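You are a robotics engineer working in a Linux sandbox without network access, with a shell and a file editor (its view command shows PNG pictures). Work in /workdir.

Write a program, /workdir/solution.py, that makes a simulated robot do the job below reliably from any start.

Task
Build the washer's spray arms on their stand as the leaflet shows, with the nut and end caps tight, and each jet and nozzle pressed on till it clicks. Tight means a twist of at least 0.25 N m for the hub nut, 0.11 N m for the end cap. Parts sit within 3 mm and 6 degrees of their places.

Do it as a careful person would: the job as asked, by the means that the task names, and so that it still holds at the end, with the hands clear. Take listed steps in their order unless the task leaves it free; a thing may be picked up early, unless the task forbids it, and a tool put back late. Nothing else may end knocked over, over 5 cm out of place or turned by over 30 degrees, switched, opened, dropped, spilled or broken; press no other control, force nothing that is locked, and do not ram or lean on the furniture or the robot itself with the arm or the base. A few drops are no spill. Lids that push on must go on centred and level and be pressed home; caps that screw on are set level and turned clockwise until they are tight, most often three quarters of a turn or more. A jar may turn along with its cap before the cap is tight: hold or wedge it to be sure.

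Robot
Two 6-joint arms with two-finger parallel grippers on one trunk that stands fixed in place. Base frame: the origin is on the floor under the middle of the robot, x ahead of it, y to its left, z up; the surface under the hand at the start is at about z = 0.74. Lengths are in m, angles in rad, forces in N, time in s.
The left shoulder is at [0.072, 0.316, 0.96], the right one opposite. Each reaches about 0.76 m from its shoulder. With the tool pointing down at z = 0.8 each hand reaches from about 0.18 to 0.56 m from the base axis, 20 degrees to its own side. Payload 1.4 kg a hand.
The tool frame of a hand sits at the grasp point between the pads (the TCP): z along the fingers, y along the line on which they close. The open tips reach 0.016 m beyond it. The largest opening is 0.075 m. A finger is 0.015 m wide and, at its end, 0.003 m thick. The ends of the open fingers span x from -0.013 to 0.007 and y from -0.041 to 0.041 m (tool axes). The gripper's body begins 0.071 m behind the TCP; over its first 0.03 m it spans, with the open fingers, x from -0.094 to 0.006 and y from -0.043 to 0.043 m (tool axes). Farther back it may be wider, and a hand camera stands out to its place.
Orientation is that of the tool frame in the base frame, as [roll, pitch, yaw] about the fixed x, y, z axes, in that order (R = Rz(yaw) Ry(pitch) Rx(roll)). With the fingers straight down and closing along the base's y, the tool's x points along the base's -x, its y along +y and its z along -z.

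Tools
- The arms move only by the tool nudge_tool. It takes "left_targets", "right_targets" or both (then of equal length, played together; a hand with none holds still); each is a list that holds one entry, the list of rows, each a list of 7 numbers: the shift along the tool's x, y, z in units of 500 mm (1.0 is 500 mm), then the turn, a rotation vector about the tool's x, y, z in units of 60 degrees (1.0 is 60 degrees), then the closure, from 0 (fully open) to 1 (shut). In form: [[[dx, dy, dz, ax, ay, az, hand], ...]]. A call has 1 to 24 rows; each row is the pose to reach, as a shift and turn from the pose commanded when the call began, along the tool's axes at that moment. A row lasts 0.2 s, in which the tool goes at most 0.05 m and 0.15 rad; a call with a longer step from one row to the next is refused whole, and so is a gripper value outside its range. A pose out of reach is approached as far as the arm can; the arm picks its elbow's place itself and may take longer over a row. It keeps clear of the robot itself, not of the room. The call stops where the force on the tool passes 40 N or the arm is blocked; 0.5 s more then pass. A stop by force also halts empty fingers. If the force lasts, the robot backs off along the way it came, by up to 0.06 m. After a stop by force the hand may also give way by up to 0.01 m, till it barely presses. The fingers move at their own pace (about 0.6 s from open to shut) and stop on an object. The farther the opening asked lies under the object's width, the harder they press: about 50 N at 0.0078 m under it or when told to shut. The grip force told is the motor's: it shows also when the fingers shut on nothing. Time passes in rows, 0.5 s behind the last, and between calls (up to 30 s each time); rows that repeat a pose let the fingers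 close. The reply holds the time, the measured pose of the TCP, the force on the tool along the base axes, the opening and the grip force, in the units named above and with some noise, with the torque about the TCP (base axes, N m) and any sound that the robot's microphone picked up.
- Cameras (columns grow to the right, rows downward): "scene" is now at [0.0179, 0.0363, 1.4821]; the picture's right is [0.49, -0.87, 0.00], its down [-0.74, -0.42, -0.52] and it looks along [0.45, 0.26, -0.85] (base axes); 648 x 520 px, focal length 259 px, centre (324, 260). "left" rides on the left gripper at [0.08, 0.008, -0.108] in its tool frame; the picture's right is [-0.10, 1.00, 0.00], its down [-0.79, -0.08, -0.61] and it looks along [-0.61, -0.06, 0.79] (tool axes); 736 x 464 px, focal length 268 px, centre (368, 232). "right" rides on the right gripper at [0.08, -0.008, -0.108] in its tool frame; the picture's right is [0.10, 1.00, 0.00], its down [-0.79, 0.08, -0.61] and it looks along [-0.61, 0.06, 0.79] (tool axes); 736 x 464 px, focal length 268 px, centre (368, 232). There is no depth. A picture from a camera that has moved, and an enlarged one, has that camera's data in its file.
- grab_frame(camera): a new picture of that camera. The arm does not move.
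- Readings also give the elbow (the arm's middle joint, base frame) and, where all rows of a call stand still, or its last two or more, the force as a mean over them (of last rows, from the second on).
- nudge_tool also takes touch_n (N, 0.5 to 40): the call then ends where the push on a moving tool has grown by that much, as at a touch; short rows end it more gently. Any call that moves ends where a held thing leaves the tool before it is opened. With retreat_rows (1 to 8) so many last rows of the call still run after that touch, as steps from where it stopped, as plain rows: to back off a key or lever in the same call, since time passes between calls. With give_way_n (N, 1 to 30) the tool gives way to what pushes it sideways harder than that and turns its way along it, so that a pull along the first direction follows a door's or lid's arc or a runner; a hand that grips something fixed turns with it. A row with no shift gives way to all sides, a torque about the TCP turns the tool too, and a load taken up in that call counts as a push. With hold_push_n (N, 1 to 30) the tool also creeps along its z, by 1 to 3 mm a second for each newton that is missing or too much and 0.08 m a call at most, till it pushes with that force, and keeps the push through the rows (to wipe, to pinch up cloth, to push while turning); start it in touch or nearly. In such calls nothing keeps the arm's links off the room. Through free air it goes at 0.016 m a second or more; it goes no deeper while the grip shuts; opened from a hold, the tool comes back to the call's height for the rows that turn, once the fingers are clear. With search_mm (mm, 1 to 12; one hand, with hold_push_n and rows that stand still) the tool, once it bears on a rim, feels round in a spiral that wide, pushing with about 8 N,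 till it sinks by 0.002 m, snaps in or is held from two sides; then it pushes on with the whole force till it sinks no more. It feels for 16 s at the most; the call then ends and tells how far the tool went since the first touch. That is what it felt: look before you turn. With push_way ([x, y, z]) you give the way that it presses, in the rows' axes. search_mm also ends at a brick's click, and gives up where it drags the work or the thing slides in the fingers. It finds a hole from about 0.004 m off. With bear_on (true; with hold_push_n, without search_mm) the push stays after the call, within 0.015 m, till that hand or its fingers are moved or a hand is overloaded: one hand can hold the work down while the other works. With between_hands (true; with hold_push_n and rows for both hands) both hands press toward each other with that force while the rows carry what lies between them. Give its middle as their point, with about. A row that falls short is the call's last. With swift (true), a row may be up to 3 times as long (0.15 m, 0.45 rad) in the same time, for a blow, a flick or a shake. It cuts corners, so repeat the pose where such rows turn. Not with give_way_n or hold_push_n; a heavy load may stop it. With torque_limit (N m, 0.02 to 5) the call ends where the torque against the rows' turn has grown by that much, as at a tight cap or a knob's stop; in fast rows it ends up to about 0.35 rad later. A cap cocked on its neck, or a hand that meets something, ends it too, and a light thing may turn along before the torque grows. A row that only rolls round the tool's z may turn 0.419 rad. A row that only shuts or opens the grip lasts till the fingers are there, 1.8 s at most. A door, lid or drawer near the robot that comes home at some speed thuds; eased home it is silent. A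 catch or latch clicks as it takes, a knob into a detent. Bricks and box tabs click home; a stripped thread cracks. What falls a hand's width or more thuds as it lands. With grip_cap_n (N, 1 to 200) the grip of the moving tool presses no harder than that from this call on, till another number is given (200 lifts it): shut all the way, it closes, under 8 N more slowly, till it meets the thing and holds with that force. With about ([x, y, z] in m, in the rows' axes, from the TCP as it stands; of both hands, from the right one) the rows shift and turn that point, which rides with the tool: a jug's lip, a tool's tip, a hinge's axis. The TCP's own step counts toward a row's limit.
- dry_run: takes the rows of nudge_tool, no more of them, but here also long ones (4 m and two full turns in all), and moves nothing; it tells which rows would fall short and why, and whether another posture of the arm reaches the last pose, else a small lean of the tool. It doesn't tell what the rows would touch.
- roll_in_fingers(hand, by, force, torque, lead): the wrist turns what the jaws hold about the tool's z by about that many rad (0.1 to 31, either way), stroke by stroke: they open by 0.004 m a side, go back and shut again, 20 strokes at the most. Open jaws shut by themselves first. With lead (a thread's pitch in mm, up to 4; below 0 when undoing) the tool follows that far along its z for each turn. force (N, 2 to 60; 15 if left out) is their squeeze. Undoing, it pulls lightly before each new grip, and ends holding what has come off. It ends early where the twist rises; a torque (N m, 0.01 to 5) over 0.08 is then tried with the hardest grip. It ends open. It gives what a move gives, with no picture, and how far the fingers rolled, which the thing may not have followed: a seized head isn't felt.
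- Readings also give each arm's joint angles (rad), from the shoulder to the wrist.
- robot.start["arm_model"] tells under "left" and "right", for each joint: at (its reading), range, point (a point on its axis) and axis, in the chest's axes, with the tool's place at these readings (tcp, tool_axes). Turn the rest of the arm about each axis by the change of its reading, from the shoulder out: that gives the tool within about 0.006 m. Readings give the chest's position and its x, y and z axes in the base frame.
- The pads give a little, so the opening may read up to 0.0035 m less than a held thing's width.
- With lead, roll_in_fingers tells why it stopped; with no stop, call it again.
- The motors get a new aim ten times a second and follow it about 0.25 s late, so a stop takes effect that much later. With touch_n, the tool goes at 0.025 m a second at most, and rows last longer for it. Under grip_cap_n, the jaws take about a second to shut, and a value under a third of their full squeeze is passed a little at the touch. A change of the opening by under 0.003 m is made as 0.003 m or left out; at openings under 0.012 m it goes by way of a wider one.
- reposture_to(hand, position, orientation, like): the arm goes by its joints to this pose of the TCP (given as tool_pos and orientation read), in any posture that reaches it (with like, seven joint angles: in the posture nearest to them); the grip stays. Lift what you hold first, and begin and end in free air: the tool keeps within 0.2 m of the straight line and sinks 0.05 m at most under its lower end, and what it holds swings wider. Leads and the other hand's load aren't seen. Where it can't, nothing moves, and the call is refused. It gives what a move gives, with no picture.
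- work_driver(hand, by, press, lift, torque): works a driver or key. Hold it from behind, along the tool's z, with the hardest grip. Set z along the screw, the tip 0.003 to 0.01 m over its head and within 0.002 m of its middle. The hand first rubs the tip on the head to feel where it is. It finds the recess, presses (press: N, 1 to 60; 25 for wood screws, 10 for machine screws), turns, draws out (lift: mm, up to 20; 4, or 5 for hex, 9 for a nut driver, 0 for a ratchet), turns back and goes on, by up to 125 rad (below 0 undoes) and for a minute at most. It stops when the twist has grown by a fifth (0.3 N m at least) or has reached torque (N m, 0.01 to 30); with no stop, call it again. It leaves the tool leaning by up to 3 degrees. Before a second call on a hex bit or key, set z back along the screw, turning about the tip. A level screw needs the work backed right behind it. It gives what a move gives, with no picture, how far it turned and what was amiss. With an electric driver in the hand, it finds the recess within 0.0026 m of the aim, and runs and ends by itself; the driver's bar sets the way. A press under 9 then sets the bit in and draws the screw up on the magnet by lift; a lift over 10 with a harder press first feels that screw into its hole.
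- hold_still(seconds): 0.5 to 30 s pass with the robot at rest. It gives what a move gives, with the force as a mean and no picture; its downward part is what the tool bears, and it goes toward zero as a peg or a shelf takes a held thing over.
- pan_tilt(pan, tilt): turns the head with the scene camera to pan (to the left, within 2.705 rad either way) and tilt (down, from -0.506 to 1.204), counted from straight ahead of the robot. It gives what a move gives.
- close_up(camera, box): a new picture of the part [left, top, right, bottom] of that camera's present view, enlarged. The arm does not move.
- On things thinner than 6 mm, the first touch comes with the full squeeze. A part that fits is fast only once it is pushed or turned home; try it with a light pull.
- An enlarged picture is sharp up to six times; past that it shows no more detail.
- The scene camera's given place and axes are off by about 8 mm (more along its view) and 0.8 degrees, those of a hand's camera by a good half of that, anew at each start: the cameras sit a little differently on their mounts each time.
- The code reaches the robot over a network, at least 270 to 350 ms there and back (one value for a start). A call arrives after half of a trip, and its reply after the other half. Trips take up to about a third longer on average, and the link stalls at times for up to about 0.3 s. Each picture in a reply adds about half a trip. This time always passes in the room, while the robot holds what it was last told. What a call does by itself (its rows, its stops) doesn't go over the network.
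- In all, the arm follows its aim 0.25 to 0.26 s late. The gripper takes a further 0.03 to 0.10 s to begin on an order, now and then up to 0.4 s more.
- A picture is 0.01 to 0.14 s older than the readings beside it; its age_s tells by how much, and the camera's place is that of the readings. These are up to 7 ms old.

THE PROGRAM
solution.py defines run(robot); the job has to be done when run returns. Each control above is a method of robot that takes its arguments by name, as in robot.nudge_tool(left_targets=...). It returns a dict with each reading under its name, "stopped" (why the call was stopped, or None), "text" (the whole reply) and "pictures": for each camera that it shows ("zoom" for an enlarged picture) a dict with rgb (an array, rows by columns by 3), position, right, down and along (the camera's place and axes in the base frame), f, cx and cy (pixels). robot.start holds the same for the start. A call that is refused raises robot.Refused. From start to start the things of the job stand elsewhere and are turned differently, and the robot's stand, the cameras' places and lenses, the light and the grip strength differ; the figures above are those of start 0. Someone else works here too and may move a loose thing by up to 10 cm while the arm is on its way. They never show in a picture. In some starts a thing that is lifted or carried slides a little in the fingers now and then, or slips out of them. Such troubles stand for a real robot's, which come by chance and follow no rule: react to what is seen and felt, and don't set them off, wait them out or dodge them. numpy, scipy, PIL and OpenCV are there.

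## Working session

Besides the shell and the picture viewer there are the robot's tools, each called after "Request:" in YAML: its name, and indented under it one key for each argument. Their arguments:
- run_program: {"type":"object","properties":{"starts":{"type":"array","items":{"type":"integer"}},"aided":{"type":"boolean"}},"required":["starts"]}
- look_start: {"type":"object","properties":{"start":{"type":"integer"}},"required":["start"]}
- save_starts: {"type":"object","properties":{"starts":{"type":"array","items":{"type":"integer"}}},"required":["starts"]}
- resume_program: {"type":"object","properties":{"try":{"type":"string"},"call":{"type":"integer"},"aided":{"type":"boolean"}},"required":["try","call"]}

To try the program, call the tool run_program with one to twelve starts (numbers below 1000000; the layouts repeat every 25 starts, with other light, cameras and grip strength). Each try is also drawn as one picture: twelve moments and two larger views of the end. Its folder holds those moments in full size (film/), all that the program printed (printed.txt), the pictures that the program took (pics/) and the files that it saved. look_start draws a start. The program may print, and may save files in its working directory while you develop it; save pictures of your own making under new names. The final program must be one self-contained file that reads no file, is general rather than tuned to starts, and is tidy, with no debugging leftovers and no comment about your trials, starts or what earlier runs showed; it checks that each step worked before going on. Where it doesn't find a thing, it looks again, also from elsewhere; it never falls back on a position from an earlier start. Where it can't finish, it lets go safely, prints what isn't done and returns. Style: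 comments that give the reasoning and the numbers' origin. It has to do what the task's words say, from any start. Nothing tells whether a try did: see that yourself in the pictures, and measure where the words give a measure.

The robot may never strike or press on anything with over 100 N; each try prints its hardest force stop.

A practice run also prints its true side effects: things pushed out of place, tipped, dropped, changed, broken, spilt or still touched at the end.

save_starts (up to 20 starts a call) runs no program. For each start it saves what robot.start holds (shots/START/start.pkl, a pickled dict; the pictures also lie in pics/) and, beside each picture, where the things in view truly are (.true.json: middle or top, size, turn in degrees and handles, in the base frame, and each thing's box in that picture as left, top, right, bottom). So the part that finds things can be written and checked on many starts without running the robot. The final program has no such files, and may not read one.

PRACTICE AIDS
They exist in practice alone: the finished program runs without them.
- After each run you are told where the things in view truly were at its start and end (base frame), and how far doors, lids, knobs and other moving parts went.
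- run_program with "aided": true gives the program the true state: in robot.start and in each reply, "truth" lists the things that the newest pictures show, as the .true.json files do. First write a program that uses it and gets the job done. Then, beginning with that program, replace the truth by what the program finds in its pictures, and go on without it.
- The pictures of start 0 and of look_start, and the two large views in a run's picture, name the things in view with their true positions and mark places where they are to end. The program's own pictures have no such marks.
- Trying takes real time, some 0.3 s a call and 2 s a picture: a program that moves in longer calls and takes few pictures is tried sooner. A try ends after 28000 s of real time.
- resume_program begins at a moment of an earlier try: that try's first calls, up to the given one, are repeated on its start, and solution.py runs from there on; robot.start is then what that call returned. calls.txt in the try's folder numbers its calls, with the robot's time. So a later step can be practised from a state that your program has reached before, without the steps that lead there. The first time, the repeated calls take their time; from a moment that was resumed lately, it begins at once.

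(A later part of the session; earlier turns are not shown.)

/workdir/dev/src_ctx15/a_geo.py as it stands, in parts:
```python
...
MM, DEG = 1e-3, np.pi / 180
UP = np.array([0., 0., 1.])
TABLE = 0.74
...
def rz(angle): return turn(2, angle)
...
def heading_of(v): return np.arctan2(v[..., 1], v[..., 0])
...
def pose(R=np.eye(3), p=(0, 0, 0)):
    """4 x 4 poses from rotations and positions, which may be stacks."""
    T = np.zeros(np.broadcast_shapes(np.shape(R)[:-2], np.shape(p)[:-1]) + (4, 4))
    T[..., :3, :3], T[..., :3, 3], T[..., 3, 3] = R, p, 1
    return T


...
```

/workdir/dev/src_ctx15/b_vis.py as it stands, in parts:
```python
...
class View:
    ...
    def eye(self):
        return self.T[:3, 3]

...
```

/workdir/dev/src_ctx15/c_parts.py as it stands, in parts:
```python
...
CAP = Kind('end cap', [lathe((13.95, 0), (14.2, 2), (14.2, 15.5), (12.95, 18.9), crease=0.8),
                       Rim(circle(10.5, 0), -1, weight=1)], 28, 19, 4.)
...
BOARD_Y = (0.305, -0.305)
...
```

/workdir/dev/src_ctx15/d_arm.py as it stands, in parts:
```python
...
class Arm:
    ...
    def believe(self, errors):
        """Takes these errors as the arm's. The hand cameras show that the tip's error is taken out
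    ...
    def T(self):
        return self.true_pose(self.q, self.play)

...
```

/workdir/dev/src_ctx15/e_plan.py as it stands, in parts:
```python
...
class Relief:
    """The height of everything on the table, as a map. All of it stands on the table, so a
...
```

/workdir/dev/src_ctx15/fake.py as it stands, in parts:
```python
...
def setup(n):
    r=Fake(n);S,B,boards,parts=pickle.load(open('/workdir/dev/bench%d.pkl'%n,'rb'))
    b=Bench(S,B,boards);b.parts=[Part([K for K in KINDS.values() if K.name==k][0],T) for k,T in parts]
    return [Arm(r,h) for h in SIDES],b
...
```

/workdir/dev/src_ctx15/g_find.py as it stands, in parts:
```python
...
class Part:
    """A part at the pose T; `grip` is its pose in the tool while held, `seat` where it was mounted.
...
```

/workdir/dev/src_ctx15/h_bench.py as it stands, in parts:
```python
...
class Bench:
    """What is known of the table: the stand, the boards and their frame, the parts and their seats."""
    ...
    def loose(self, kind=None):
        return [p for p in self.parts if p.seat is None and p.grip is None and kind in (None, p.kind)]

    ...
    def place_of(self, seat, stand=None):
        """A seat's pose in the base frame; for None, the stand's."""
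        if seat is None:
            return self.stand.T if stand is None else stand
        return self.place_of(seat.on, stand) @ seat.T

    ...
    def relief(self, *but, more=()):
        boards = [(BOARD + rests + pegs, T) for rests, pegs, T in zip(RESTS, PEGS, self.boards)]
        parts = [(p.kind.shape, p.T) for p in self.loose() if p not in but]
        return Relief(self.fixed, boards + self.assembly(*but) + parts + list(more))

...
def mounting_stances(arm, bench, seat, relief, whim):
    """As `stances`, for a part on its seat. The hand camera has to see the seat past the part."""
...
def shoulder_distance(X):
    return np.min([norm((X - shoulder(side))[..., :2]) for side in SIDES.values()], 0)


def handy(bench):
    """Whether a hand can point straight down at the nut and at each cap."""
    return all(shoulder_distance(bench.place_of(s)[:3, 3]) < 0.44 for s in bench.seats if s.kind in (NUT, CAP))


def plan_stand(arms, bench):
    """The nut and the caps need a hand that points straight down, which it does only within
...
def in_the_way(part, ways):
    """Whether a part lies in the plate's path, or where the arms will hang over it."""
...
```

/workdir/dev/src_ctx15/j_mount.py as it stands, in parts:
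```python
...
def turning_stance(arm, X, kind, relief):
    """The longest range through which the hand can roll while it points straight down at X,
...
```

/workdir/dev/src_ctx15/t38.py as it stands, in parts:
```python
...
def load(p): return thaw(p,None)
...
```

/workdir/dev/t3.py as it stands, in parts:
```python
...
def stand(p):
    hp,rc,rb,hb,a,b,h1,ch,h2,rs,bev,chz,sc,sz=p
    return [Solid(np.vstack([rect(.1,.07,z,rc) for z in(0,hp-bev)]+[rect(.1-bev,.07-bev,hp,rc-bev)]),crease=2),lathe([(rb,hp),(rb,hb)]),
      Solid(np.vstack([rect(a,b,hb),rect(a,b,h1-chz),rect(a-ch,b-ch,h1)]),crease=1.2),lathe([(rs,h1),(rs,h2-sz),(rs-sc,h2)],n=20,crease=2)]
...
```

Request:
run_program:
  starts: [20,21,22,23,24]

```text
start 20: the program ran to its end; ended at 1935 s after 957 calls; force stops 0; side effects: none; picture: runs/049_start20/film.png
truly, at the start (base frame, m): arm stand middle [0.511, 0.09, 0.802], turned -23.0 degrees; bearing ring middle [0.581, 0.487, 0.752], turned 167.0 degrees; wash arm middle [0.545, 0.34, 0.772], turned 0.0 degrees; arm spacer middle [0.664, -0.292, 0.757], turned 96.0 degrees; rinse arm middle [0.545, -0.12, 0.768], turned 0.0 degrees; thrust washer middle [0.505, -0.25, 0.76], turned -90.0 degrees; hub nut middle [0.36, -0.278, 0.754], turned -49.0 degrees; end cap middle [0.41, 0.47, 0.757], turned -90.0 degrees; end cap middle [0.475, 0.47, 0.757], turned -90.0 degrees; wash jet middle [0.249, 0.302, 0.749], turned 102.0 degrees; wash jet middle [0.47, 0.405, 0.757], turned -90.0 degrees; wash jet middle [0.53, 0.405, 0.757], turned -90.0 degrees; wash jet middle [0.708, 0.405, 0.757], turned 132.0 degrees; rinse nozzle middle [0.442, -0.244, 0.757], turned -86.0 degrees; rinse nozzle middle [0.502, -0.172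, 0.757], turned -45.0 degrees; rinse nozzle middle [0.542, -0.171, 0.757], turned -6.0 degrees
truly, at the end (base frame, m): arm stand middle [0.331, 0.177, 0.802], turned -59.0 degrees; bearing ring middle [0.33, 0.176, 0.784], turned -162.0 degrees; wash arm middle [0.331, 0.176, 0.804], turned -61.0 degrees; arm spacer middle [0.33, 0.176, 0.818], turned 157.0 degrees; rinse arm middle [0.331, 0.176, 0.838], turned 28.0 degrees; hub nut middle [0.331, 0.177, 0.855], turned 171.0 degrees; end cap middle [0.404, 0.043, 0.818], turned -76.0 degrees; end cap middle [0.258, 0.31, 0.819], turned -107.0 degrees; wash jet middle [0.306, 0.222, 0.818], turned 129.0 degrees; wash jet middle [0.378, 0.091, 0.818], turned -134.0 degrees; wash jet middle [0.356, 0.131, 0.818], turned 79.0 degrees; wash jet middle [0.284, 0.262, 0.818], turned 142.0 degrees; rinse nozzle middle [0.277, 0.147, 0.851], turned 4.0 degrees; rinse nozzle middle [0.435, 0.232, 0.851], turned -32.0 degrees; rinse nozzle middle [0.386, 0.206, 0.851], turned -138.0 degrees; rinse nozzle middle [0.227, 0.12, 0.851], turned -1.0 degrees
Setback: the nozzle does not go on
The spray arms are built: nut and caps tight, all jets and nozzles clicked home.

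start 21: the program ran to its end; ended at 1297 s after 645 calls; force stops 0; side effects: none; picture: runs/049_start21/film.png
truly, at the start (base frame, m): arm stand middle [0.463, 0.146, 0.802], turned -7.0 degrees; bearing ring middle [0.683, 0.57, 0.752], turned -77.0 degrees; wash arm middle [0.547, 0.348, 0.765], turned 176.0 degrees; arm spacer middle [0.57, -0.252, 0.757], turned 29.0 degrees; rinse arm middle [0.545, -0.07, 0.768], turned 0.0 degrees; thrust washer middle [0.505, -0.2, 0.76], turned -90.0 degrees; hub nut middle [0.437, -0.173, 0.758], turned -106.0 degrees; end cap middle [0.381, 0.525, 0.757], turned 112.0 degrees; end cap middle [0.475, 0.52, 0.757], turned -90.0 degrees; wash jet middle [0.38, 0.46, 0.757], turned 50.0 degrees; wash jet middle [0.47, 0.455, 0.757], turned -90.0 degrees; wash jet middle [0.507, 0.44, 0.757], turned 106.0 degrees; wash jet middle [0.575, 0.505, 0.757], turned -165.0 degrees; rinse nozzle middle [0.384, -0.091, 0.757], turned 157.0 degrees; rinse nozzle middle [0.491, -0.12, 0.757], turned 138.0 degrees; rinse nozzle middle [0.53, -0.13, 0.757], turned -90.0 degrees
truly, at the end (base frame, m): arm stand middle [0.349, 0.145, 0.802], turned 25.0 degrees; bearing ring middle [0.348, 0.145, 0.784], turned 146.0 degrees; wash arm middle [0.35, 0.145, 0.804], turned -157.0 degrees; arm spacer middle [0.35, 0.145, 0.818], turned 86.0 degrees; rinse arm middle [0.349, 0.145, 0.838], turned 113.0 degrees; thrust washer middle [0.35, 0.146, 0.843], turned -48.0 degrees; hub nut middle [0.349, 0.145, 0.855], turned -112.0 degrees; end cap middle [0.21, 0.086, 0.825], turned -111.0 degrees; end cap middle [0.49, 0.204, 0.818], turned -57.0 degrees; wash jet middle [0.38, 0.46, 0.757], turned 50.0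 degrees; wash jet middle [0.47, 0.455, 0.757], turned -90.0 degrees; wash jet middle [0.507, 0.44, 0.757], turned 106.0 degrees; wash jet middle [0.575, 0.505, 0.757], turned -165.0 degrees; rinse nozzle middle [0.384, -0.091, 0.757], turned 157.0 degrees; rinse nozzle middle [0.491, -0.12, 0.757], turned 138.0 degrees; rinse nozzle middle [0.53, -0.13, 0.757], turned -90.0 degrees
Setback: the end cap does not go on
Setback: no hand can turn the end cap
Setback: no hand can turn the end cap
Setback: no hand can turn the end cap
Setback: no hand can turn the end cap
Setback: no hand can turn the end cap
Setback: no hand can turn the end cap
Setback: no hand can turn the end cap
Setback: no hand can turn the end cap
Setback: no hand can turn the end cap
Gave up (too many setbacks). Not done: end cap, jet, jet, jet, jet, nozzle, nozzle, nozzle, nozzle.

start 22: the program ran to its end; ended at 1746 s after 841 calls; force stops 0; side effects: none; picture: runs/049_start22/film.png
truly, at the start (base frame, m): arm stand middle [0.503, 0.102, 0.802], turned 103.0 degrees; bearing ring middle [0.703, 0.5, 0.752], turned -90.0 degrees; wash arm middle [0.545, 0.34, 0.772], turned 0.0 degrees; arm spacer middle [0.607, -0.206, 0.757], turned -56.0 degrees; rinse arm middle [0.541, -0.129, 0.768], turned 0.0 degrees; thrust washer middle [0.5, -0.259, 0.76], turned -90.0 degrees; hub nut middle [0.368, -0.258, 0.758], turned 92.0 degrees; end cap middle [0.41, 0.47, 0.757], turned -90.0 degrees; end cap middle [0.475, 0.47, 0.757], turned -90.0 degrees; wash jet middle [0.356, 0.265, 0.749], turned -170.0 degrees; wash jet middle [0.47, 0.405, 0.757], turned -90.0 degrees; wash jet middle [0.53, 0.405, 0.757], turned -90.0 degrees; wash jet middle [0.649, 0.399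, 0.757], turned 35.0 degrees; rinse nozzle middle [0.376, -0.068, 0.749], turned 56.0 degrees; rinse nozzle middle [0.485, -0.173, 0.757], turned -177.0 degrees; rinse nozzle middle [0.548, -0.224, 0.757], turned 100.0 degrees
truly, at the end (base frame, m): arm stand middle [0.347, 0.155, 0.802], turned 103.0 degrees; bearing ring middle [0.346, 0.155, 0.784], turned 135.0 degrees; wash arm middle [0.347, 0.155, 0.804], turned -77.0 degrees; arm spacer middle [0.349, 0.155, 0.818], turned 16.0 degrees; rinse arm middle [0.347, 0.155, 0.838], turned 11.0 degrees; thrust washer middle [0.348, 0.155, 0.843], turned -60.0 degrees; hub nut middle [0.347, 0.155, 0.855], turned -24.0 degrees; end cap middle [0.38, 0.007, 0.818], turned 160.0 degrees; end cap middle [0.314, 0.304, 0.819], turned -146.0 degrees; wash jet middle [0.336, 0.206, 0.818], turned -159.0 degrees; wash jet middle [0.368, 0.059, 0.818], turned -148.0 degrees; wash jet middle [0.358, 0.104, 0.818], turned -107.0 degrees; wash jet middle [0.326, 0.251, 0.818], turned -63.0 degrees; rinse nozzle middle [0.464, 0.177, 0.851], turned 154.0 degrees; rinse nozzle middle [0.408, 0.167, 0.85], turned -96.0 degrees; rinse nozzle middle [0.287, 0.143, 0.851], turned 165.0 degrees
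Setback: the fingers missed the jet
The spray arms are built: nut and caps tight, all jets and nozzles clicked home.

start 23: the program ran to its end; ended at 1703 s after 836 calls; force stops 0; side effects: none; picture: runs/049_start23/film.png
truly, at the start (base frame, m): arm stand middle [0.432, 0.124, 0.802], turned -41.0 degrees; bearing ring middle [0.696, 0.458, 0.752], turned 7.0 degrees; wash arm middle [0.545, 0.34, 0.772], turned 0.0 degrees; arm spacer middle [0.619, -0.284, 0.757], turned -67.0 degrees; rinse arm middle [0.545, -0.12, 0.768], turned 0.0 degrees; thrust washer middle [0.505, -0.25, 0.76], turned -90.0 degrees; hub nut middle [0.382, -0.221, 0.758], turned 143.0 degrees; end cap middle [0.357, 0.478, 0.754], turned 107.0 degrees; end cap middle [0.475, 0.47, 0.757], turned -90.0 degrees; wash jet middle [0.327, 0.278, 0.749], turned 8.0 degrees; wash jet middle [0.47, 0.405, 0.757], turned -90.0 degrees; wash jet middle [0.545, 0.391, 0.757], turned 177.0 degrees; wash jet middle [0.619, 0.394, 0.757], turned 171.0 degrees; rinse nozzle middle [0.274, -0.103, 0.749], turned -68.0 degrees; rinse nozzle middle [0.47, -0.18, 0.757], turned -90.0 degrees; rinse nozzle middle [0.503, -0.193, 0.757], turned 58.0 degrees
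truly, at the end (base frame, m): arm stand middle [0.319, 0.082, 0.802], turned -63.0 degrees; bearing ring middle [0.317, 0.081, 0.784], turned -115.0 degrees; wash arm middle [0.319, 0.081, 0.804], turned -64.0 degrees; arm spacer middle [0.32, 0.082, 0.818], turned -22.0 degrees; rinse arm middle [0.319, 0.082, 0.838], turned 25.0 degrees; thrust washer middle [0.319, 0.082, 0.843], turned -34.0 degrees; hub nut middle [0.319, 0.082, 0.855], turned 34.0 degrees; end cap middle [0.385, -0.055, 0.818], turned 28.0 degrees; end cap middle [0.253, 0.218, 0.818], turned -180.0 degrees; wash jet middle [0.362, -0.007, 0.818], turned -45.0 degrees; wash jet middle [0.342, 0.035, 0.818], turned -145.0 degrees; wash jet middle [0.297, 0.128, 0.818], turned 96.0 degrees; wash jet middle [0.277, 0.17, 0.818], turned 45.0 degrees; rinse nozzle middle [0.426, 0.131, 0.851], turned -18.0 degrees; rinse nozzle middle [0.375, 0.108, 0.851], turned -64.0 degrees; rinse nozzle middle [0.263, 0.056, 0.851], turned 118.0 degrees
The spray arms are built: nut and caps tight, all jets and nozzles clicked home.

start 24: the program ran to its end; ended at 1878 s after 925 calls; force stops 0; side effects: none; picture: runs/049_start24/film.png
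truly, at the start (base frame, m): arm stand middle [0.507, 0.254, 0.802], turned -122.0 degrees; bearing ring middle [0.539, 0.567, 0.752], turned 15.0 degrees; wash arm middle [0.545, 0.44, 0.772], turned 0.0 degrees; arm spacer middle [0.568, -0.176, 0.757], turned -16.0 degrees; rinse arm middle [0.545, -0.029, 0.768], turned -3.0 degrees; thrust washer middle [0.498, -0.156, 0.76], turned -93.0 degrees; hub nut middle [0.338, -0.146, 0.75], turned -37.0 degrees; end cap middle [0.426, 0.589, 0.757], turned -37.0 degrees; end cap middle [0.475, 0.57, 0.757], turned -90.0 degrees; wash jet middle [0.326, 0.448, 0.749], turned -91.0 degrees; wash jet middle [0.49, 0.501, 0.757], turned -131.0 degrees; wash jet middle [0.53, 0.505, 0.757], turned -90.0 degrees; wash jet middle [0.569, 0.64, 0.749], turned -2.0 degrees; rinse nozzle middle [0.455, 0.041, 0.749], turned 101.0 degrees; rinse nozzle middle [0.49, -0.09, 0.757], turned 74.0 degrees; rinse nozzle middle [0.573, -0.12, 0.757], turned 151.0 degrees
truly, at the end (base frame, m): arm stand middle [0.365, 0.228, 0.802], turned -119.0 degrees; bearing ring middle [0.365, 0.229, 0.784], turned -90.0 degrees; wash arm middle [0.365, 0.228, 0.804], turned 59.0 degrees; arm spacer middle [0.366, 0.228, 0.818], turned 28.0 degrees; rinse arm middle [0.365, 0.228, 0.838], turned -32.0 degrees; thrust washer middle [0.365, 0.227, 0.843], turned -127.0 degrees; hub nut middle [0.365, 0.228, 0.855], turned -104.0 degrees; end cap middle [0.444, 0.358, 0.818], turned -120.0 degrees; end cap middle [0.286, 0.098, 0.818], turned 174.0 degrees; wash jet middle [0.314, 0.144, 0.818], turned 126.0 degrees; wash jet middle [0.338, 0.184, 0.818], turned 14.0 degrees; wash jet middle [0.392, 0.273, 0.818], turned -164.0 degrees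; wash jet middle [0.416, 0.312, 0.818], turned -101.0 degrees; rinse nozzle middle [0.466, 0.165, 0.852], turned 111.0 degrees; rinse nozzle middle [0.418, 0.195, 0.851], turned 59.0 degrees; rinse nozzle middle [0.312, 0.261, 0.851], turned -167.0 degrees
The spray arms are built: nut and caps tight, all jets and nozzles clicked home.
```

View /workdir/runs/049_start21/film.png

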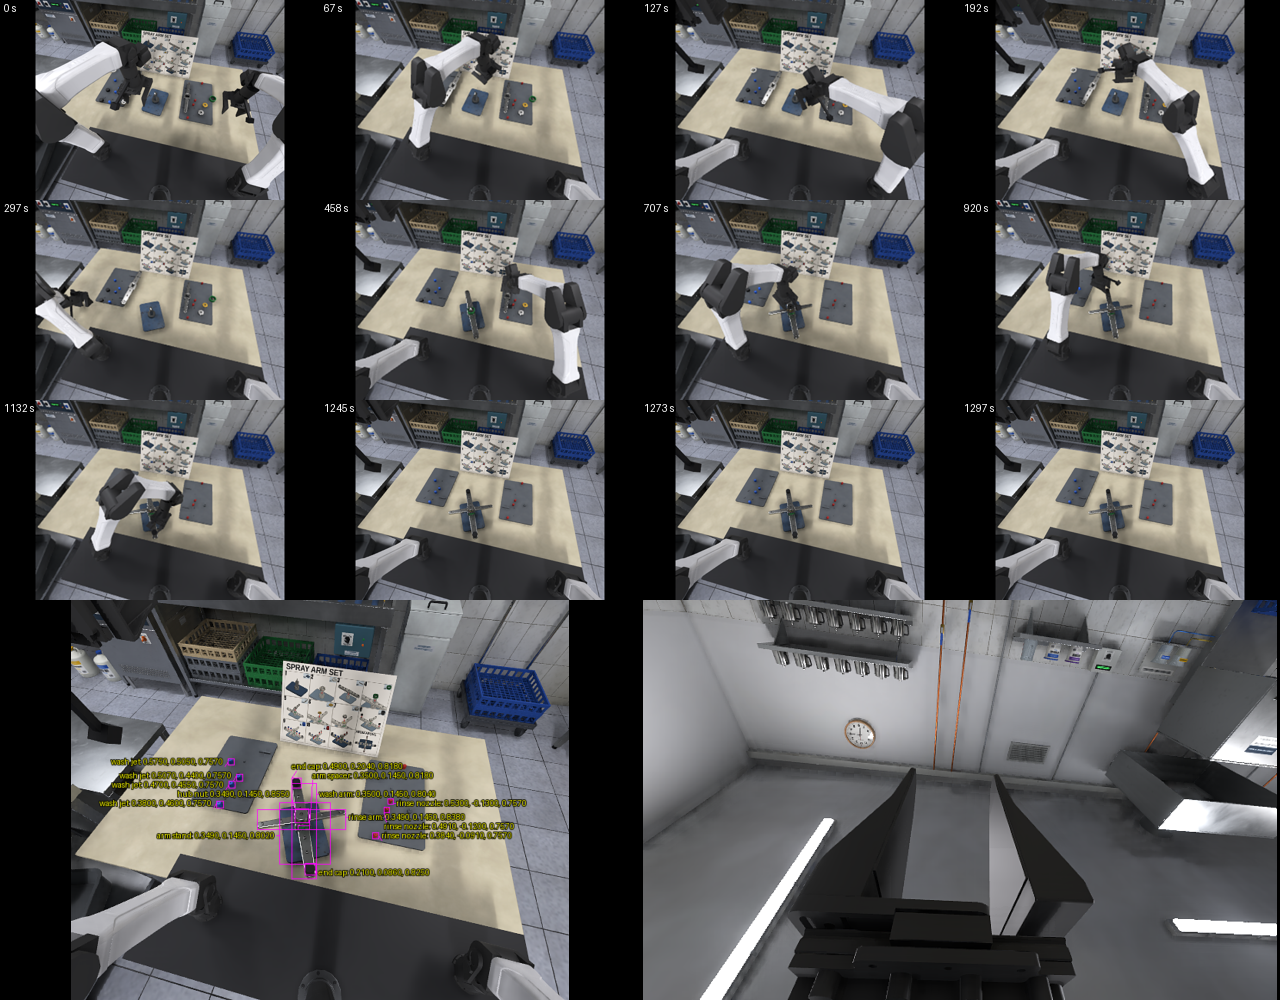

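```bash
cd /workdir/src; ls ../runs/049_start21 ../runs/049_start21/film; ls ../runs/049_start21/pics | wc -l; head -5 ../runs/049_start21/calls.txt | cut -c1-200; cat t38.py; cat harness.py | head -90
```

```text
../runs/049_start21:
calls.txt
film
film.png
pics
printed.txt
solution.py

../runs/049_start21/film:
00_0s.png
01_67s.png
02_127s.png
03_192s.png
04_297s.png
05_458s.png
06_707s.png
07_920s.png
08_1132s.png
09_1245s.png
10_1273s.png
11_1297s.png
414
1 1.4 s reposture_to
2 2.5 s reposture_to
3 6.6 s nudge_tool
4 11.1 s nudge_tool
5 11.5 s grab_frame
from fake import *
import gzip,l_job
exec(open('harness.py').read().split('class Spy')[0].replace("open('out.txt','w')","sys.stdout"))
from l_job import *
src=open('harness.py').read();exec(src[src.index('def unfreeze'):src.index('def keep')])
def load(p): return thaw(p,None)
if __name__=='__main__':
    job=load('/workdir/runs/030_start8/ck/0147.pkl');arm=job.arms[0];b=job.bench;rel=b.relief()
    print(arm.T,arm.q,arm.held.kind.name,b.stand.T[:3,3])
    hand = np.vstack(finger_points(arm.width, arm.width) + (BODY,));load_=apply(arm.held.grip, arm.held.kind.skin)
    for up in (0,.02,.04,.07,.1,.14,.19):
        a=raised(arm,arm.T,up);q=arm.roughly(a)
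        print(up,a[:3,3],leeway(1,q),rel.gap(apply(a,hand),3),rel.gap(apply(a,load_),3),cramped(1,q,apply(a,BODY)))
import pickle,time,os,traceback
from PIL import Image
np.set_printoptions(precision=4,suppress=True,linewidth=200,legacy='1.25')
OUT=open('out.txt','w');LOG=[];TRAILS=[];VIEWS=[];STATE={'n':0,'pics':0,'t':0}
def say(*a): print(*a,file=OUT,flush=True)
def mmdeg(x): return (np.asarray(x)*([1e3]*3+[57.3]*3)[:len(x)]).round(1)
def show(view,items,name,X=None,half=None,count=500):
    if X is not None: view=view.patch(X,half,half/200)
    im=np.clip(view.image,0,255).astype(np.uint8).copy()
    for k,(shape,T) in enumerate(items):
        for u in visible_edges(shape,T,view,count)[1]: im[int(round(u[1])),int(round(u[0]))]=[(255,0,255),(0,255,0),(255,255,0)][k%3]
    t='%d %s'%(STATE['n'],name);cv2.putText(im,t,(3,13),0,.42,(0,0,0),3);cv2.putText(im,t,(3,13),0,.42,(255,255,255),1)
    os.makedirs('dbg',exist_ok=True);STATE['pics']+=1
    Image.fromarray(im).save('dbg/%04d_%03d_%s.jpg'%(STATE['n'],STATE['pics'],name.replace(' ','_')),quality=92)
class Spy:
    def __init__(s,robot): s.robot=robot;s.start=robot.start;s.Refused=robot.Refused;s.truth=robot.start.get('truth')
    def __getattr__(s,name):
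        def f(**kw):
            STATE['n']+=1
            try: r=getattr(s.robot,name)(**kw)
            except s.Refused as e: say('   [%d %s REFUSED]'%(STATE['n'],name),e);raise
            STATE['t']=r.get('time_s',STATE['t'])
            if r.get('truth'): s.truth=r['truth']
            x=[l for l in r['text'].split('\n') if l and not l.startswith(('stops so far','left_','right_','chest','head','time_s','left joints','right joints'))]
            if x and name not in('grab_frame','close_up'): say('   [%d %s %.0fs]'%(STATE['n'],name,STATE['t']),{k:v for k,v in kw.items() if 'targets' not in k and k not in('like','position','orientation')},x)
            LOG.append((STATE['n'],name,kw,{k:v for k,v in r.items() if k!='pictures'}))
            return r
        return f
    def __reduce__(s): return (dict,())
def checkpoint(job,name):
    say('=== checkpoint',name,'call',STATE['n'],'t',round(STATE['t']))
    if name=='setback':
        STATE['setbacks']=STATE.get('setbacks',0)+1
        if job.robot.truth: say('   truth',[(t['name'],t['centre'],t['tilt']) for t in job.robot.truth][:6])
        if STATE['setbacks']>12: raise RuntimeError('dev limit')
    os.makedirs('ck',exist_ok=True);import gzip;f=gzip.open('ck/%04d.pkl'%STATE['n'],'wb',1);pickle.dump((STATE['n'],freeze(job,{})),f);f.close()
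def dump(): pickle.dump(LOG,open('log.pkl','wb'));pickle.dump(TRAILS,open('trails.pkl','wb'))
def freeze(o,memo):
    n=type(o).__name__
    if isinstance(o,Spy): return('@robot',)
    if n=='Kind': return('@kind',o.name)
    if n in CLASSES:
        if id(o) in memo: return('@ref',memo[id(o)])
        memo[id(o)]=k=len(memo);return('@obj',n,k,{a:freeze(v,memo) for a,v in o.__dict__.items()})
    if type(o) in(list,tuple): return type(o)(freeze(v,memo) for v in o)
    if type(o) is dict: return{a:freeze(v,memo) for a,v in o.items()}
    return o
def unfreeze(o,robot,memo):
    if type(o) is tuple and o and isinstance(o[0],str) and o[0][:1]=='@':
        if o[0]=='@robot': return robot
        if o[0]=='@kind': return [k for k in globals().values() if type(k).__name__=='Kind' and k.name==o[1]][0]
        if o[0]=='@ref': return memo[o[1]]
        x=memo[o[2]]=object.__new__(globals()[o[1]]);x.__dict__.update({'stops':[]} if o[1]=='Arm' else {});x.__dict__.update({a:unfreeze(v,robot,memo) for a,v in o[3].items()});return x
    if type(o) in(list,tuple): return type(o)(unfreeze(v,robot,memo) for v in o)
    if type(o) is dict: return{a:unfreeze(v,robot,memo) for a,v in o.items()}
    return o
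CLASSES=('Solid','Rim','Job','Arm','Part','Seat','Bench','Head')
def thaw(path,robot):
    import gzip
    n,x=pickle.load(gzip.open(path));STATE['n']=n;return unfreeze(x,robot,{})
def keep(view,name,**what):
    os.makedirs('views',exist_ok=True);STATE['pics']+=1
    pickle.dump(dict(image=cv2.imencode('.png',np.clip(view.image+.5,0,255).astype(np.uint8))[1],f=view.f,centre=view.centre,T=view.T,**freeze(what,{})),open('views/%04d_%s.pkl'%(STATE['n'],name.replace(' ','_')),'wb'))

def show_bench(plan,bench):
    show(plan,[(p.kind.shape,p.T) for p in bench.loose()]+[(BOARD,T) for T in bench.boards]+bench.assembly(),'bench',count=300)
```

```bash
cd /workdir/src; cat > t80.py <<'EOF'
from t38 import *
import glob,time
job=load(sorted(glob.glob('/workdir/runs/041_start25/ck/*'))[0]);b=job.bench
b.parts=[]
rel=Relief(b.fixed,[])
for a in job.arms: a.believe(a.USUAL)
ys=np.arange(-0.1,0.42,0.04)
print('     ',' '.join('%4.2f'%y for y in ys))
t=time.time()
for x in np.r_[np.arange(0.19,0.3,0.01),np.arange(0.42,0.54,0.02)]:
    print('%.2f '%x,' '.join('%4d'%(max(turning_stance(a,np.array([x,y,0.82]),CAP,rel)[0] for a in job.arms)/DEG) for y in ys))
print(time.time()-t)
EOF
python t80.py
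```

```text
Traceback (most recent call last):
  File "/workdir/src/t80.py", line 3, in <module>
    job=load(sorted(glob.glob('/workdir/runs/041_start25/ck/*'))[0]);b=job.bench
             ~~~~~~~~~~~~~~~~~~~~~~~~~~~~~~~~~~~~~~~~~~~~~~~~~~~^^^
IndexError: list index out of range
```

```bash
cd /workdir/runs; for d in 041_start* 037_start*; do echo -n "$d: "; grep -h "tighten" $d/out.txt | tr -s ' ' | tr '\n' ' '; echo " drags: $(grep -c '   post 0.0' $d/out.txt)"; done
```

```text
041_start30:  tighten left 230  tighten left 230  tighten left 105  drags: 2
041_start32:  tighten right 235  tighten right 235  tighten right 230  drags: 1
041_start34:  tighten left 230  tighten left 230  tighten left 240  drags: 1
041_start35:  tighten left 235  tighten left 155  tighten left 230  drags: 1
041_start36:  tighten left 235  tighten right 230  tighten left 230  drags: 1
041_start37:  tighten right 235  tighten right 235  tighten right 185  drags: 1
041_start38:  tighten right 235  tighten right 230  tighten right 185  drags: 1
041_start40:  tighten left 230  tighten left 160  tighten left 230  drags: 1
041_start41:  tighten left 230  tighten right 165  tighten left 230  drags: 1
041_start42:  drags: 2
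041_start43:  tighten left 230  tighten left 180  tighten left 230  drags: 2
041_start44:  tighten left 235  tighten left 165  tighten left 230  drags: 1
037_start25:  tighten left 230  tighten left 230  tighten left 240  drags: 2
037_start26:  tighten left 230  tighten right 230  tighten left 235  drags: 1
037_start27:  tighten left 235  tighten right 230 SETBACK the fingers missed the end cap [('fill', 2494), ('tighten', 2049), ('stroke', 2017)]  tighten right 230 SETBACK the end cap does not sit right [('fill', 2494), ('tighten', 2039), ('check', 1983)]  tighten right 230  drags: 2
037_start28:  tighten left 230  tighten left 230  tighten left 235  drags: 1
037_start29:  tighten left 235  tighten left 170  tighten left 230  drags: 2
037_start31:  tighten left 235  tighten left 230  tighten left 235  drags: 1
037_start39:  tighten left 230  tighten left 160  tighten left 230  drags: 2
037_start6:  tighten left 235  tighten left 230  tighten left 235  drags: 0
```

```bash
cd /workdir/src; sed -i 's/041_start25/041_start30/' t80.py; python t80.py; cat fake.py | head -30; ls ../shots | head -40
```

```text
      -0.10 -0.06 -0.02 0.02 0.06 0.10 0.14 0.18 0.22 0.26 0.30 0.34 0.38
0.19     0    0    0    0    0    0    0    0    0    0    0    0    0
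0.20     0    0    0    0    0    0   10    5    0    0    0    0    0
0.21    25    0    0    0    0   25   35   20    0    0    0    0    0
0.22    65   20    5    5   20   65   70   40   14    0    0    0   14
0.23   115  115   40   40  115  115  115   75   45   25   14   25   45
0.24   165  160  150  150  160  165  170  180   85   65   50   65   85
0.25   170  160  155  155  160  170  180  185   95   75   65   75   95
0.26   180  170  165  165  170  180  185  195  205   90   75   90  205
0.27   190  180  175  175  180  190  195  205  210  220  220  220  210
0.28   200  190  185  185  190  200  205  215  220  230  239  230  220
0.29   205  200  200  200  200  205  220  225  234  239  239  239  234
0.42   230  230  230  230  230  230  230  230  230  230  230  230  230
0.44   230  230  230  230  230  230  230  230  230  230  230  230  230
0.46   230  230   65   65  230  230  230  230  230  230  230  230  230
0.48   230   75   40   40   75  230  230  230  230  230  230  230  230
0.50    75   45   14   14   45   75  230  230  230  230  230  230  230
0.52    45   20    0    0   20   45   65  100  230  230  230  230  230
0.54    20    0    0    0    0   20   35   55   70   80   85   80   70
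0.6236786842346191
import builtins,pickle,time,sys
from dbg import *
builtins.say=print;builtins.mmdeg=mmdeg;builtins.TRAILS=[];builtins.CANDS=[]
from k_survey import *
class Fake:
    def __init__(s,n): s.start=pickle.load(open(f'/workdir/shots/{n}/start.pkl','rb'))
    def reposture_to(s,**k): return s.start
def setup(n):
    r=Fake(n);S,B,boards,parts=pickle.load(open('/workdir/dev/bench%d.pkl'%n,'rb'))
    b=Bench(S,B,boards);b.parts=[Part([K for K in KINDS.values() if K.name==k][0],T) for k,T in parts]
    return [Arm(r,h) for h in SIDES],b
def topview(bench,ways=()):
    h=bench.relief(more=[(STAND.shape[:1],T) for T in ways]).heights
    return np.repeat(np.clip((h[150:580,100:1000]-.735)**.5*800,0,255)[::-1,::-1,None],3,2)
def snap(b):
    for p in b.parts:
        z=p.T[:3,2];a=angle_between(z,UP)
        if leaning(p.T)<(9 if p.kind.round else 1.5)*DEG:
            a2=round(a/(np.pi/2))*np.pi/2;R=rotm(unit(np.cross(UP,z))*(a2-a))@p.T[:3,:3]
            p.T=resting(p.kind,R,p.middle,b.ground(p.kind))
        else: p.T=shift(p.T,max(0,TABLE-lowest(p.kind,p.T))*UP)
0
1
10
11
12
13
14
15
16
17
18
19
2
3
4
5
6
7
8
9
```

```bash
cd /workdir/src; cat > t81.py <<'EOF'
from t38 import *
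import glob,time
job=load(sorted(glob.glob('/workdir/runs/041_start30/ck/*'))[0]);b=job.bench
b.parts=[]
for a in job.arms: a.believe(a.USUAL)
for s in b.seats[:8]: s.part=Part(s.kind,np.eye(4))
ys=np.arange(-0.06,0.32,0.04)
for name,idx,yaw in (('nozzle',15,90),('nozzle',15,60),('cap',6,0),('cap',6,30)):
  seat=b.seats[idx];keep=seat.part;seat.part=None
  print(name,yaw,' '.join('%4.2f'%y for y in ys))
  for x in np.arange(0.19,0.28,0.01):
    row=[]
    for y in ys:
        b.stand.T=pose(rz(yaw*DEG),[0,0,TABLE]);X=b.place_of(seat)[:3,3];assert X[0]<0
        b.stand.T=pose(rz(yaw*DEG),[x-X[0],y-X[1],TABLE]);rel=b.relief()
        row.append(min(mounting_stances(a,b,seat,rel,None)[0].min() for a in job.arms))
    print('%.2f     '%x,' '.join('%4.1f'%c for c in row))
  seat.part=keep
EOF
python t81.py; cd ../runs; grep -l "stand was moved\|stand is not where" */out.txt | tail; grep -h "dragged\|   post 0.0" 041_start30/out.txt | cut -c1-120 | head -30
```

```text
nozzle 90 -0.06 -0.02 0.02 0.06 0.10 0.14 0.18 0.22 0.26 0.30
0.19       inf  inf  inf  inf  inf  inf  inf  inf  inf  inf
0.20       4.4  4.5  4.5  4.4  4.4  4.3  2.7  6.7  inf  inf
0.21       1.6  1.9  1.9  1.6  1.6  1.6  1.6  1.6  2.6  3.2
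0.22       1.4  1.4  1.4  1.4  1.3  1.3  1.3  1.3  1.6  1.9
0.23       0.8  0.8  0.8  0.8  0.8  0.8  0.9  0.9  1.0  1.1
0.24       0.8  0.8  0.8  0.8  0.8  0.8  0.9  0.9  0.9  0.9
0.25       0.8  0.8  0.8  0.8  0.8  0.8  0.9  0.9  0.9  0.9
0.26       0.8  0.8  0.8  0.8  0.8  0.8  0.9  0.9  0.9  0.9
0.27       0.8  0.8  0.8  0.8  0.8  0.8  0.9  0.9  0.9  0.9
0.28       0.8  0.8  0.8  0.8  0.8  0.8  0.8  0.9  0.9  0.9
nozzle 60 -0.06 -0.02 0.02 0.06 0.10 0.14 0.18 0.22 0.26 0.30
0.19       inf  inf  inf  inf  inf  inf  inf  inf  inf  inf
0.20       4.4  4.5  4.5  4.4  4.4  4.3  2.7  6.7  inf  inf
0.21       1.6  1.9  1.9  1.6  1.6  1.6  1.6  1.6  2.6  3.2
0.22       1.4  1.4  1.4  1.4  1.3  1.3  1.3  1.3  1.6  1.9
0.23       0.8  0.8  0.8  0.8  0.8  0.8  0.9  0.9  1.0  1.1
0.24       0.8  0.8  0.8  0.8  0.8  0.8  0.9  0.9  0.9  0.9
0.25       0.8  0.8  0.8  0.8  0.8  0.8  0.9  0.9  0.9  0.9
0.26       0.8  0.8  0.8  0.8  0.8  0.8  0.9  0.9  0.9  0.9
0.27       0.8  0.8  0.8  0.8  0.8  0.8  0.9  0.9  0.9  0.9
0.28       0.8  0.8  0.8  0.8  0.8  0.8  0.8  0.9  0.9  0.9
cap 0 -0.06 -0.02 0.02 0.06 0.10 0.14 0.18 0.22 0.26 0.30
0.19       inf  inf  inf  inf  inf  inf  inf  inf  inf  inf
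0.20       6.2  7.3  7.3  6.2  6.1  6.1  6.1  8.9  inf  inf
0.21       2.9  2.9  2.9  2.9  2.9  2.9  2.8  3.3  inf  inf
0.22       1.5  1.6  1.6  1.5  1.5  1.5  1.5  1.6  1.9  3.3
0.23       1.3  1.3  1.3  1.3  1.2  1.2  1.2  1.3  1.3  1.3
0.24       0.3  0.4  0.4  0.3  0.3  0.3  0.3  0.4  0.4  0.4
0.25       0.2  0.3  0.3  0.2  0.2  0.3  0.3  0.3  0.4  0.4
0.26       0.2  0.3  0.3  0.2  0.2  0.2  0.3  0.3  0.3  0.3
0.27       0.2  0.3  0.3  0.2  0.2  0.2  0.3  0.3  0.3  0.3
0.28       0.2  0.3  0.3  0.2  0.2  0.2  0.3  0.3  0.3  0.3
cap 30 -0.06 -0.02 0.02 0.06 0.10 0.14 0.18 0.22 0.26 0.30
0.19       inf  inf  inf  inf  inf  inf  inf  inf  inf  inf
0.20       6.2  7.3  7.3  6.2  6.1  6.1  6.1  8.9  inf  inf
0.21       2.3  2.3  2.4  2.4  2.3  2.3  2.3  3.3  inf  inf
0.22       0.8  0.8  0.8  0.8  0.8  0.8  0.9  0.9  0.9  2.3
0.23       0.3  0.3  0.4  0.3  0.3  0.3  0.4  0.4  0.4  0.9
0.24       0.2  0.2  0.2  0.2  0.2  0.3  0.3  0.4  0.4  0.4
0.25       0.2  0.3  0.3  0.2  0.2  0.3  0.3  0.3  0.4  0.4
0.26       0.2  0.3  0.3  0.2  0.2  0.2  0.3  0.3  0.3  0.3
0.27       0.2  0.3  0.3  0.2  0.2  0.2  0.3  0.3  0.3  0.3
0.28       0.2  0.3  0.3  0.2  0.2  0.2  0.2  0.3  0.3  0.3
009_start1/out.txt
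017_start1/out.txt
021_start1/out.txt
030_start13/out.txt
031_start14/out.txt
   post 0.018 [-2.4  0.7 -4.3  0.4  0.7 -0. ]
   dragged [17.6 -1.9 -0.7 -0.6 -2.2 -2.9] [12.6, -4.6, 1.4] 0.018
   dragged [15.7 -1.7 -0.6 -0.6 -3.5 -2.7] [16.8, -2.7, -1.7] 0.018
   dragged [28.1 -3.4 -0.9 -0.5 -6.1 -1.7] [15.9, -1.5, -6.1] 0.018
   dragged [30.1 -3.6 -0.5 -0.3 -7.1  1.6] [21.7, -6.6, -9.0] 0.018
   dragged [10.8 -0.4  1.9  0.1 -3.   3.2] [20.6, -3.9, -12.4] 0.018
   dragged [-1.9  1.2  3.3 -0.   0.4  1.9] [18.6, -1.5, -10.3] 0.018
   dragged [-1.7 -0.2  3.2 -0.2  0.7 -0.5] [18.4, -2.5, -8.5] 0.018
   dragged [ 1.9 -1.1  2.6 -0.4 -0.4 -0.2] [17.7, -4.6, -7.5] 0.0184
   dragged [ 2.7 -1.1  2.1  0.7 -0.8 -1.4] [18.8, -5.3, -5.8] 0.0184
   dragged [-5.4  2.2  1.9  1.   0.8 -1.8] [18.2, -5.5, -5.8] 0.0177
   dragged [ 1.4  3.5  3.3  1.  -0.  -0.4] [21.6, -5.4, -3.7] 0.0177
   dragged [ 1.1  3.   3.1  0.9 -0.1 -0.1] [23.0, -5.6, -0.9] 0.0177
   post 0.018 [-0.6 -0.1 -0.6 -0.1 -0.2  0. ]
   dragged [12.9 10.8 -0.4  0.7 -0.9 -3.3] [9.9, 3.5, 6.7] 0.018
   dragged [11.4  9.4 -0.7  1.6 -2.7 -2.6] [11.8, 7.1, 5.8] 0.018
   dragged [18.3 17.7 -1.4  4.3 -4.5  0.4] [10.7, 12.8, 6.5] 0.0197
   dragged [16.9 16.4 -3.4  4.4 -4.2  2.8] [12.9, 14.2, 2.7] 0.0187
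   dragged [ 9.7  8.8 -3.3  2.7 -2.6  5.6] [11.7, 15.4, 2.4] 0.0184
```

```bash
cd /workdir/runs; grep -h "   dragged\|   post 0.0\|   stand \[" 041_start*/out.txt 037_start*/out.txt | tr -s ' ' | awk '/post 0.0/{inpost=1} /dragged/{last=$0} /stand \[/{if(inpost){print last " ||" $0; inpost=0}}' | cut -c1-150; grep -h "SETBACK.*stand" 030_start13/out.txt 031_start14/out.txt | cut -c1-200
```

```text
 dragged [ 1.1 3. 3.1 0.9 -0.1 -0.1] [23.0, -5.6, -0.9] 0.0177 || stand [ 24.1 5.1 0.4 0. 0. -10.4] 0.91 1
 dragged [ 9.7 8.8 -3.3 2.7 -2.6 5.6] [11.7, 15.4, 2.4] 0.0184 || stand [6.5 5.2 0.4 0.4 0.1 0.6] 0.92 1
 dragged [-3.2 -2.2 -0.8 -0.5 0.9 0.2] [20.6, -2.1, -6.4] 0.018 || stand [ 3.4 4. 0.1 0.1 0.1 -0.1] 0.91 1
 dragged [-2.4 4.2 1.1 1.2 0.6 -0.6] [22.0, -5.6, -4.0] 0.018 || stand [ 3.5 -10.2 0.4 -0. 0.3 -0. ] 0.92 1
 dragged [-6.4 -4.8 2.1 -1. 1.5 1. ] [19.9, -6.8, -2.3] 0.0182 || stand [12.2 7.7 1. -0.3 0.2 -0. ] 0.9 1
 dragged [-4.3 2.6 -0.3 0.7 0.8 0.6] [16.8, 1.5, -4.0] 0.0178 || stand [ 1.9 -5.1 0.4 -0. -0.1 -0.4] 0.87 1
 dragged [ 0. -1.1 -0.1 -0.2 -0.1 0.3] [19.5, -0.1, -6.0] 0.0183 || stand [ 6.9 -7.1 0.1 0.1 0.3 0.4] 0.89 1
 dragged [-7.6 -0.7 -1.3 -0.2 1.7 -0.2] [18.3, 2.3, -6.8] 0.018 || stand [ 5. -5.7 0.6 -0.1 0.1 -0.3] 0.92 1
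 dragged [-0.9 0.3 1. -0.2 -0.3 0.7] [17.9, 1.8, -2.6] 0.0183 || stand [ 6.5 8.6 0.2 -0.1 0.2 -0.4] 0.89 1
 dragged [-0.1 1.2 0.5 0.8 -0.3 -0.6] [17.9, -3.9, -2.4] 0.0179 || stand [5.8 5.4 0.1 0.1 0.2 0. ] 0.86 1
 dragged [ 5.9 1.6 3.5 0.6 -1.2 0.5] [25.6, -0.2, 2.0] 0.0183 || stand [19.4 13. 0.4 0.2 -0.1 -8.8] 0.92 1
 dragged [18.1 15.7 -0.6 3.9 -4.3 -0.6] [14.7, 13.2, 5.9] 0.0192 || stand [-3.1 -3. 0.2 -0.2 0.2 -1.7] 0.91 1
 dragged [ 2.3 1.1 1.5 0.6 -0.8 0.3] [21.8, -4.9, -0.2] 0.0191 || stand [-0.7 0. 0.9 0. 0.3 -0.1] 0.88 1
 dragged [24.3 -3.4 0.3 -1.5 -4.6 4.1] [22.3, -4.5, -1.9] 0.0188 || stand [-1.6 0.9 1.5 -0.2 0.2 0.1] 0.84 10
 dragged [-5.8 0.9 -0.2 0.4 0.8 -0.6] [20.9, 2.9, -1.5] 0.0182 || stand [15. 16.5 0.4 -0. 0.1 -4. ] 0.91 1
 dragged [ 2. -2.9 0.9 -0. -0.5 -1.1] [22.4, -1.3, -1.7] 0.0181 || stand [ 3.8 -4.1 0. -0.2 0.1 0. ] 0.9 1
 dragged [ 4.5 5.2 -0.7 1. -1.7 -0.1] [8.0, -19.8, 0.1] 0.0184 || stand [ 6.3 -27.5 0.3 0.2 0.2 0.6] 0.93 1
 dragged [-4.1 -0.8 -1. 0.1 0.6 -0. ] [20.6, -10.5, -3.7] 0.0179 || stand [ 3.3 -2.9 0.5 -0.2 0.1 0.4] 0.92 1
 dragged [-3.1 4. 0.1 0.5 0.7 0.1] [18.1, -1.4, -5.9] 0.0178 || stand [ 2.2 -1. 0.5 -0.1 0.1 0.4] 0.93 1
 dragged [ 2.3 1.4 -0.5 0.2 -0.3 0.2] [11.3, -0.6, 6.2] 0.0182 || stand [-0.7 -1. 0.6 -0. 0.2 -0. ] 0.94 1
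 dragged [-2.1 4. -0.1 0.7 0.6 -0.6] [19.2, -7.6, -5.6] 0.018 || stand [ 0.6 -8.5 0.4 -0. 0.3 0.5] 0.9 1
 dragged [ 2.5 -0.2 2. 0.1 -0.7 0. ] [19.9, -1.3, -1.1] 0.0187 || stand [13.2 12.2 0.9 0.1 0.1 -2.2] 0.91 1
 dragged [16. 11.9 -0.6 3.5 -3.4 0.2] [13.9, 16.3, -9.1] 0.018 || stand [-2. -2.6 1. 0.1 0. -0.1] 0.88 1
 dragged [23.9 -5.1 -2.2 -1.7 -5.7 0.5] [19.8, -2.7, 0.6] 0.0189 || stand [-3.4 1.8 0.3 0.1 -0.1 0.5] 0.9 1
 dragged [-7.2 1. 1.7 0. 1.4 -0.3] [15.8, -5.7, -2.4] 0.0184 || stand [19.4 4.3 0.6 -0.1 0. -2.8] 0.86 1
 dragged [ 5. -13.3 0.7 -3.5 -0.8 3.2] [4.4, -19.6, 1.7] 0.0188 || stand [-2. 0.2 0.4 0.2 0. -0. ] 0.91 1
SETBACK the stand is not where it was [('fill', 2293), ('mount', 1796), ('line_up', 1754), ('see_seat', 1703)]
SETBACK the stand is not where it was [('fill', 2358), ('tighten', 1923), ('check', 1862), ('see_mounted', 1763), ('see_seat', 1746)]
```

```bash
cd /workdir/src; cat > t82.py <<'EOF'
from t38 import *
import glob,time,sys
import h_bench
job=load(sorted(glob.glob('/workdir/runs/041_start30/ck/*'))[0]);arms=job.arms
for a in arms: a.believe(a.USUAL)
extra={20:(.511,.09,-23,.11),21:(.463,.146,-7,.16),22:(.503,.102,103,.11),23:(.432,.124,-41,.11),24:(.507,.254,-122,.21)}
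def bench(n):
    if n<20: return setup(n)[1]
    x,y,yaw,fy=extra[n];F=pose(p=[.545,fy,TABLE])
    return Bench(pose(rz(yaw*DEG),[x,y,TABLE]),F,[F@pose(p=[0,d,0]) for d in BOARD_Y])
def desc(b):
    X=np.array([b.place_of(s)[:3,3] for s in b.seats[5:]])
    rel=b.relief(*b.loose())
    rooms=[max(turning_stance(a,x+.01*UP,CAP,rel)[0] for a in arms)/DEG for x in X[1:3]]
    return '(%.3f %.3f %4.0f) capx %.3f far %.3f plugx %.3f rooms %s'%(*b.stand.T[:2,3],heading_of(b.stand.T[:3,0])/DEG,X[1:3,0].min(),shoulder_distance(X[:3]).max(),X[3:,0].min(),np.round(rooms))
if __name__=='__main__':
  for n in range(25):
    b=bench(n);print(n,'start',desc(b)[:20],end=' ')
    for k in range(3):
        if handy(b): break
        try: arm,grip,way=plan_stand(arms,b)
        except Trouble as e: print('  ',e);break
        b.stand.T=way[-1];print('\n    ->',arm.hand[0],desc(b),sum(in_the_way(p,way) for p in b.loose()),end='')
    print('  HANDY' if handy(b) else '  ---- NOT')
EOF
python t82.py
```

```text
0 start (0.564 0.246  114) c 
    -> l (0.360 0.206  109) capx 0.311 far 0.423 plugx 0.247 rooms [230. 240.] 0  HANDY
1 start (0.458 0.048  108) c 
    -> l (0.360 0.068  103) capx 0.326 far 0.400 plugx 0.244 rooms [230. 240.] 0  HANDY
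2 start (0.504 0.137  115) c 
    -> l (0.360 0.097  100) capx 0.335 far 0.409 plugx 0.243 rooms [230. 240.] 2  HANDY
3 start (0.506 0.055  106) c 
    -> l (0.370 0.115   86) capx 0.360 far 0.399 plugx 0.251 rooms [230. 230.] 0  HANDY
4 start (0.537 0.110   28) c 
    -> l (0.350 0.110   43) capx 0.239 far 0.411 plugx 0.269 rooms [150. 230.] 0  HANDY
5 start (0.540 0.124  171) c 
    -> l (0.360 0.144 -159) capx 0.218 far 0.453 plugx 0.269 rooms [230.  65.] 0
    -> l (0.360 0.144 -159) capx 0.218 far 0.453 plugx 0.269 rooms [230.  65.] 0
    -> l (0.360 0.144 -159) capx 0.218 far 0.453 plugx 0.269 rooms [230.  65.] 0  ---- NOT
6 start (0.388 0.434  141) c 
    -> l (0.350 0.434  136) capx 0.241 far 0.400 plugx 0.267 rooms [230. 235.] 1  HANDY
7 start (0.526 -0.192   67)  
    -> r (0.350 -0.192   67) capx 0.290 far 0.429 plugx 0.241 rooms [240. 230.] 0  HANDY
8 start (0.513 -0.080   29)  
    -> r (0.340 -0.160   54) capx 0.252 far 0.453 plugx 0.243 rooms [ 70. 230.] 0
    -> r (0.340 -0.100   64) capx 0.274 far 0.434 plugx 0.233 rooms [220. 230.] 0  HANDY
9 start (0.480 0.163  111) c 
    -> l (0.350 0.203  111) capx 0.296 far 0.419 plugx 0.239 rooms [230. 240.] 0  HANDY
10 start (0.463 0.146   18) c 
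    -> l (0.350 0.186   38) capx 0.230 far 0.411 plugx 0.273 rooms [115. 230.] 0  HANDY
11 start (0.498 0.087  107) c 
    -> l (0.340 0.107  117) capx 0.270 far 0.443 plugx 0.234 rooms [230. 215.] 0
    -> l (0.340 0.107  117) capx 0.270 far 0.443 plugx 0.234 rooms [230. 215.] 0
    -> l (0.340 0.107  117) capx 0.270 far 0.443 plugx 0.234 rooms [230. 215.] 0  ---- NOT
12 start (0.526 -0.184  130)  
    -> r (0.350 -0.164  125) capx 0.262 far 0.378 plugx 0.253 rooms [230. 170.] 0  HANDY
13 start (0.510 -0.185  125)  
    -> r (0.370 -0.205  135) capx 0.262 far 0.418 plugx 0.286 rooms [230. 180.] 0  HANDY
14 start (0.468 0.100    0) c 
    -> l (0.350 0.140   20) capx 0.207 far 0.446 plugx 0.258 rooms [  5. 230.] 0
    -> l (0.380 0.160   25) capx 0.243 far 0.464 plugx 0.291 rooms [165. 230.] 0
    -> l (0.350 0.060   40) capx 0.234 far 0.430 plugx 0.273 rooms [145. 230.] 0  HANDY
15 start (0.526 0.137   37) c 
    -> l (0.350 0.117   52) capx 0.256 far 0.389 plugx 0.256 rooms [160. 230.] 0  HANDY
16 start (0.552 0.101   45) c 
    -> l (0.350 0.121   50) capx 0.252 far 0.393 plugx 0.259 rooms [160. 230.] 0  HANDY
17 start (0.542 0.146   21) c 
    -> l (0.350 0.146   41) capx 0.236 far 0.407 plugx 0.271 rooms [150. 230.] 0  HANDY
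18 start (0.543 0.085   55) c 
    -> r (0.350 0.085   50) capx 0.252 far 0.400 plugx 0.259 rooms [160. 230.] 0  HANDY
19 start (0.511 0.150   40) c 
    -> l (0.350 0.110   50) capx 0.252 far 0.395 plugx 0.259 rooms [160. 230.] 0  HANDY
20 start (0.511 0.090  -23) c 
    -> l (0.340 0.210  -53) capx 0.249 far 0.427 plugx 0.245 rooms [ 70. 230.] 0  HANDY
21 start (0.463 0.146   -7) c 
    -> l (0.350 0.286  -37) capx 0.229 far 0.425 plugx 0.272 rooms [ 40. 230.] 0  HANDY
22 start (0.503 0.102  103) c 
    -> l (0.370 0.182   88) capx 0.365 far 0.407 plugx 0.251 rooms [230. 230.] 0  HANDY
23 start (0.432 0.124  -41) c 
    -> l (0.340 0.024  -56) capx 0.255 far 0.415 plugx 0.241 rooms [185. 230.] 0  HANDY
24 start (0.507 0.254 -122) c 
    -> l (0.360 0.254 -117) capx 0.291 far 0.380 plugx 0.254 rooms [230. 215.] 0  HANDY
```

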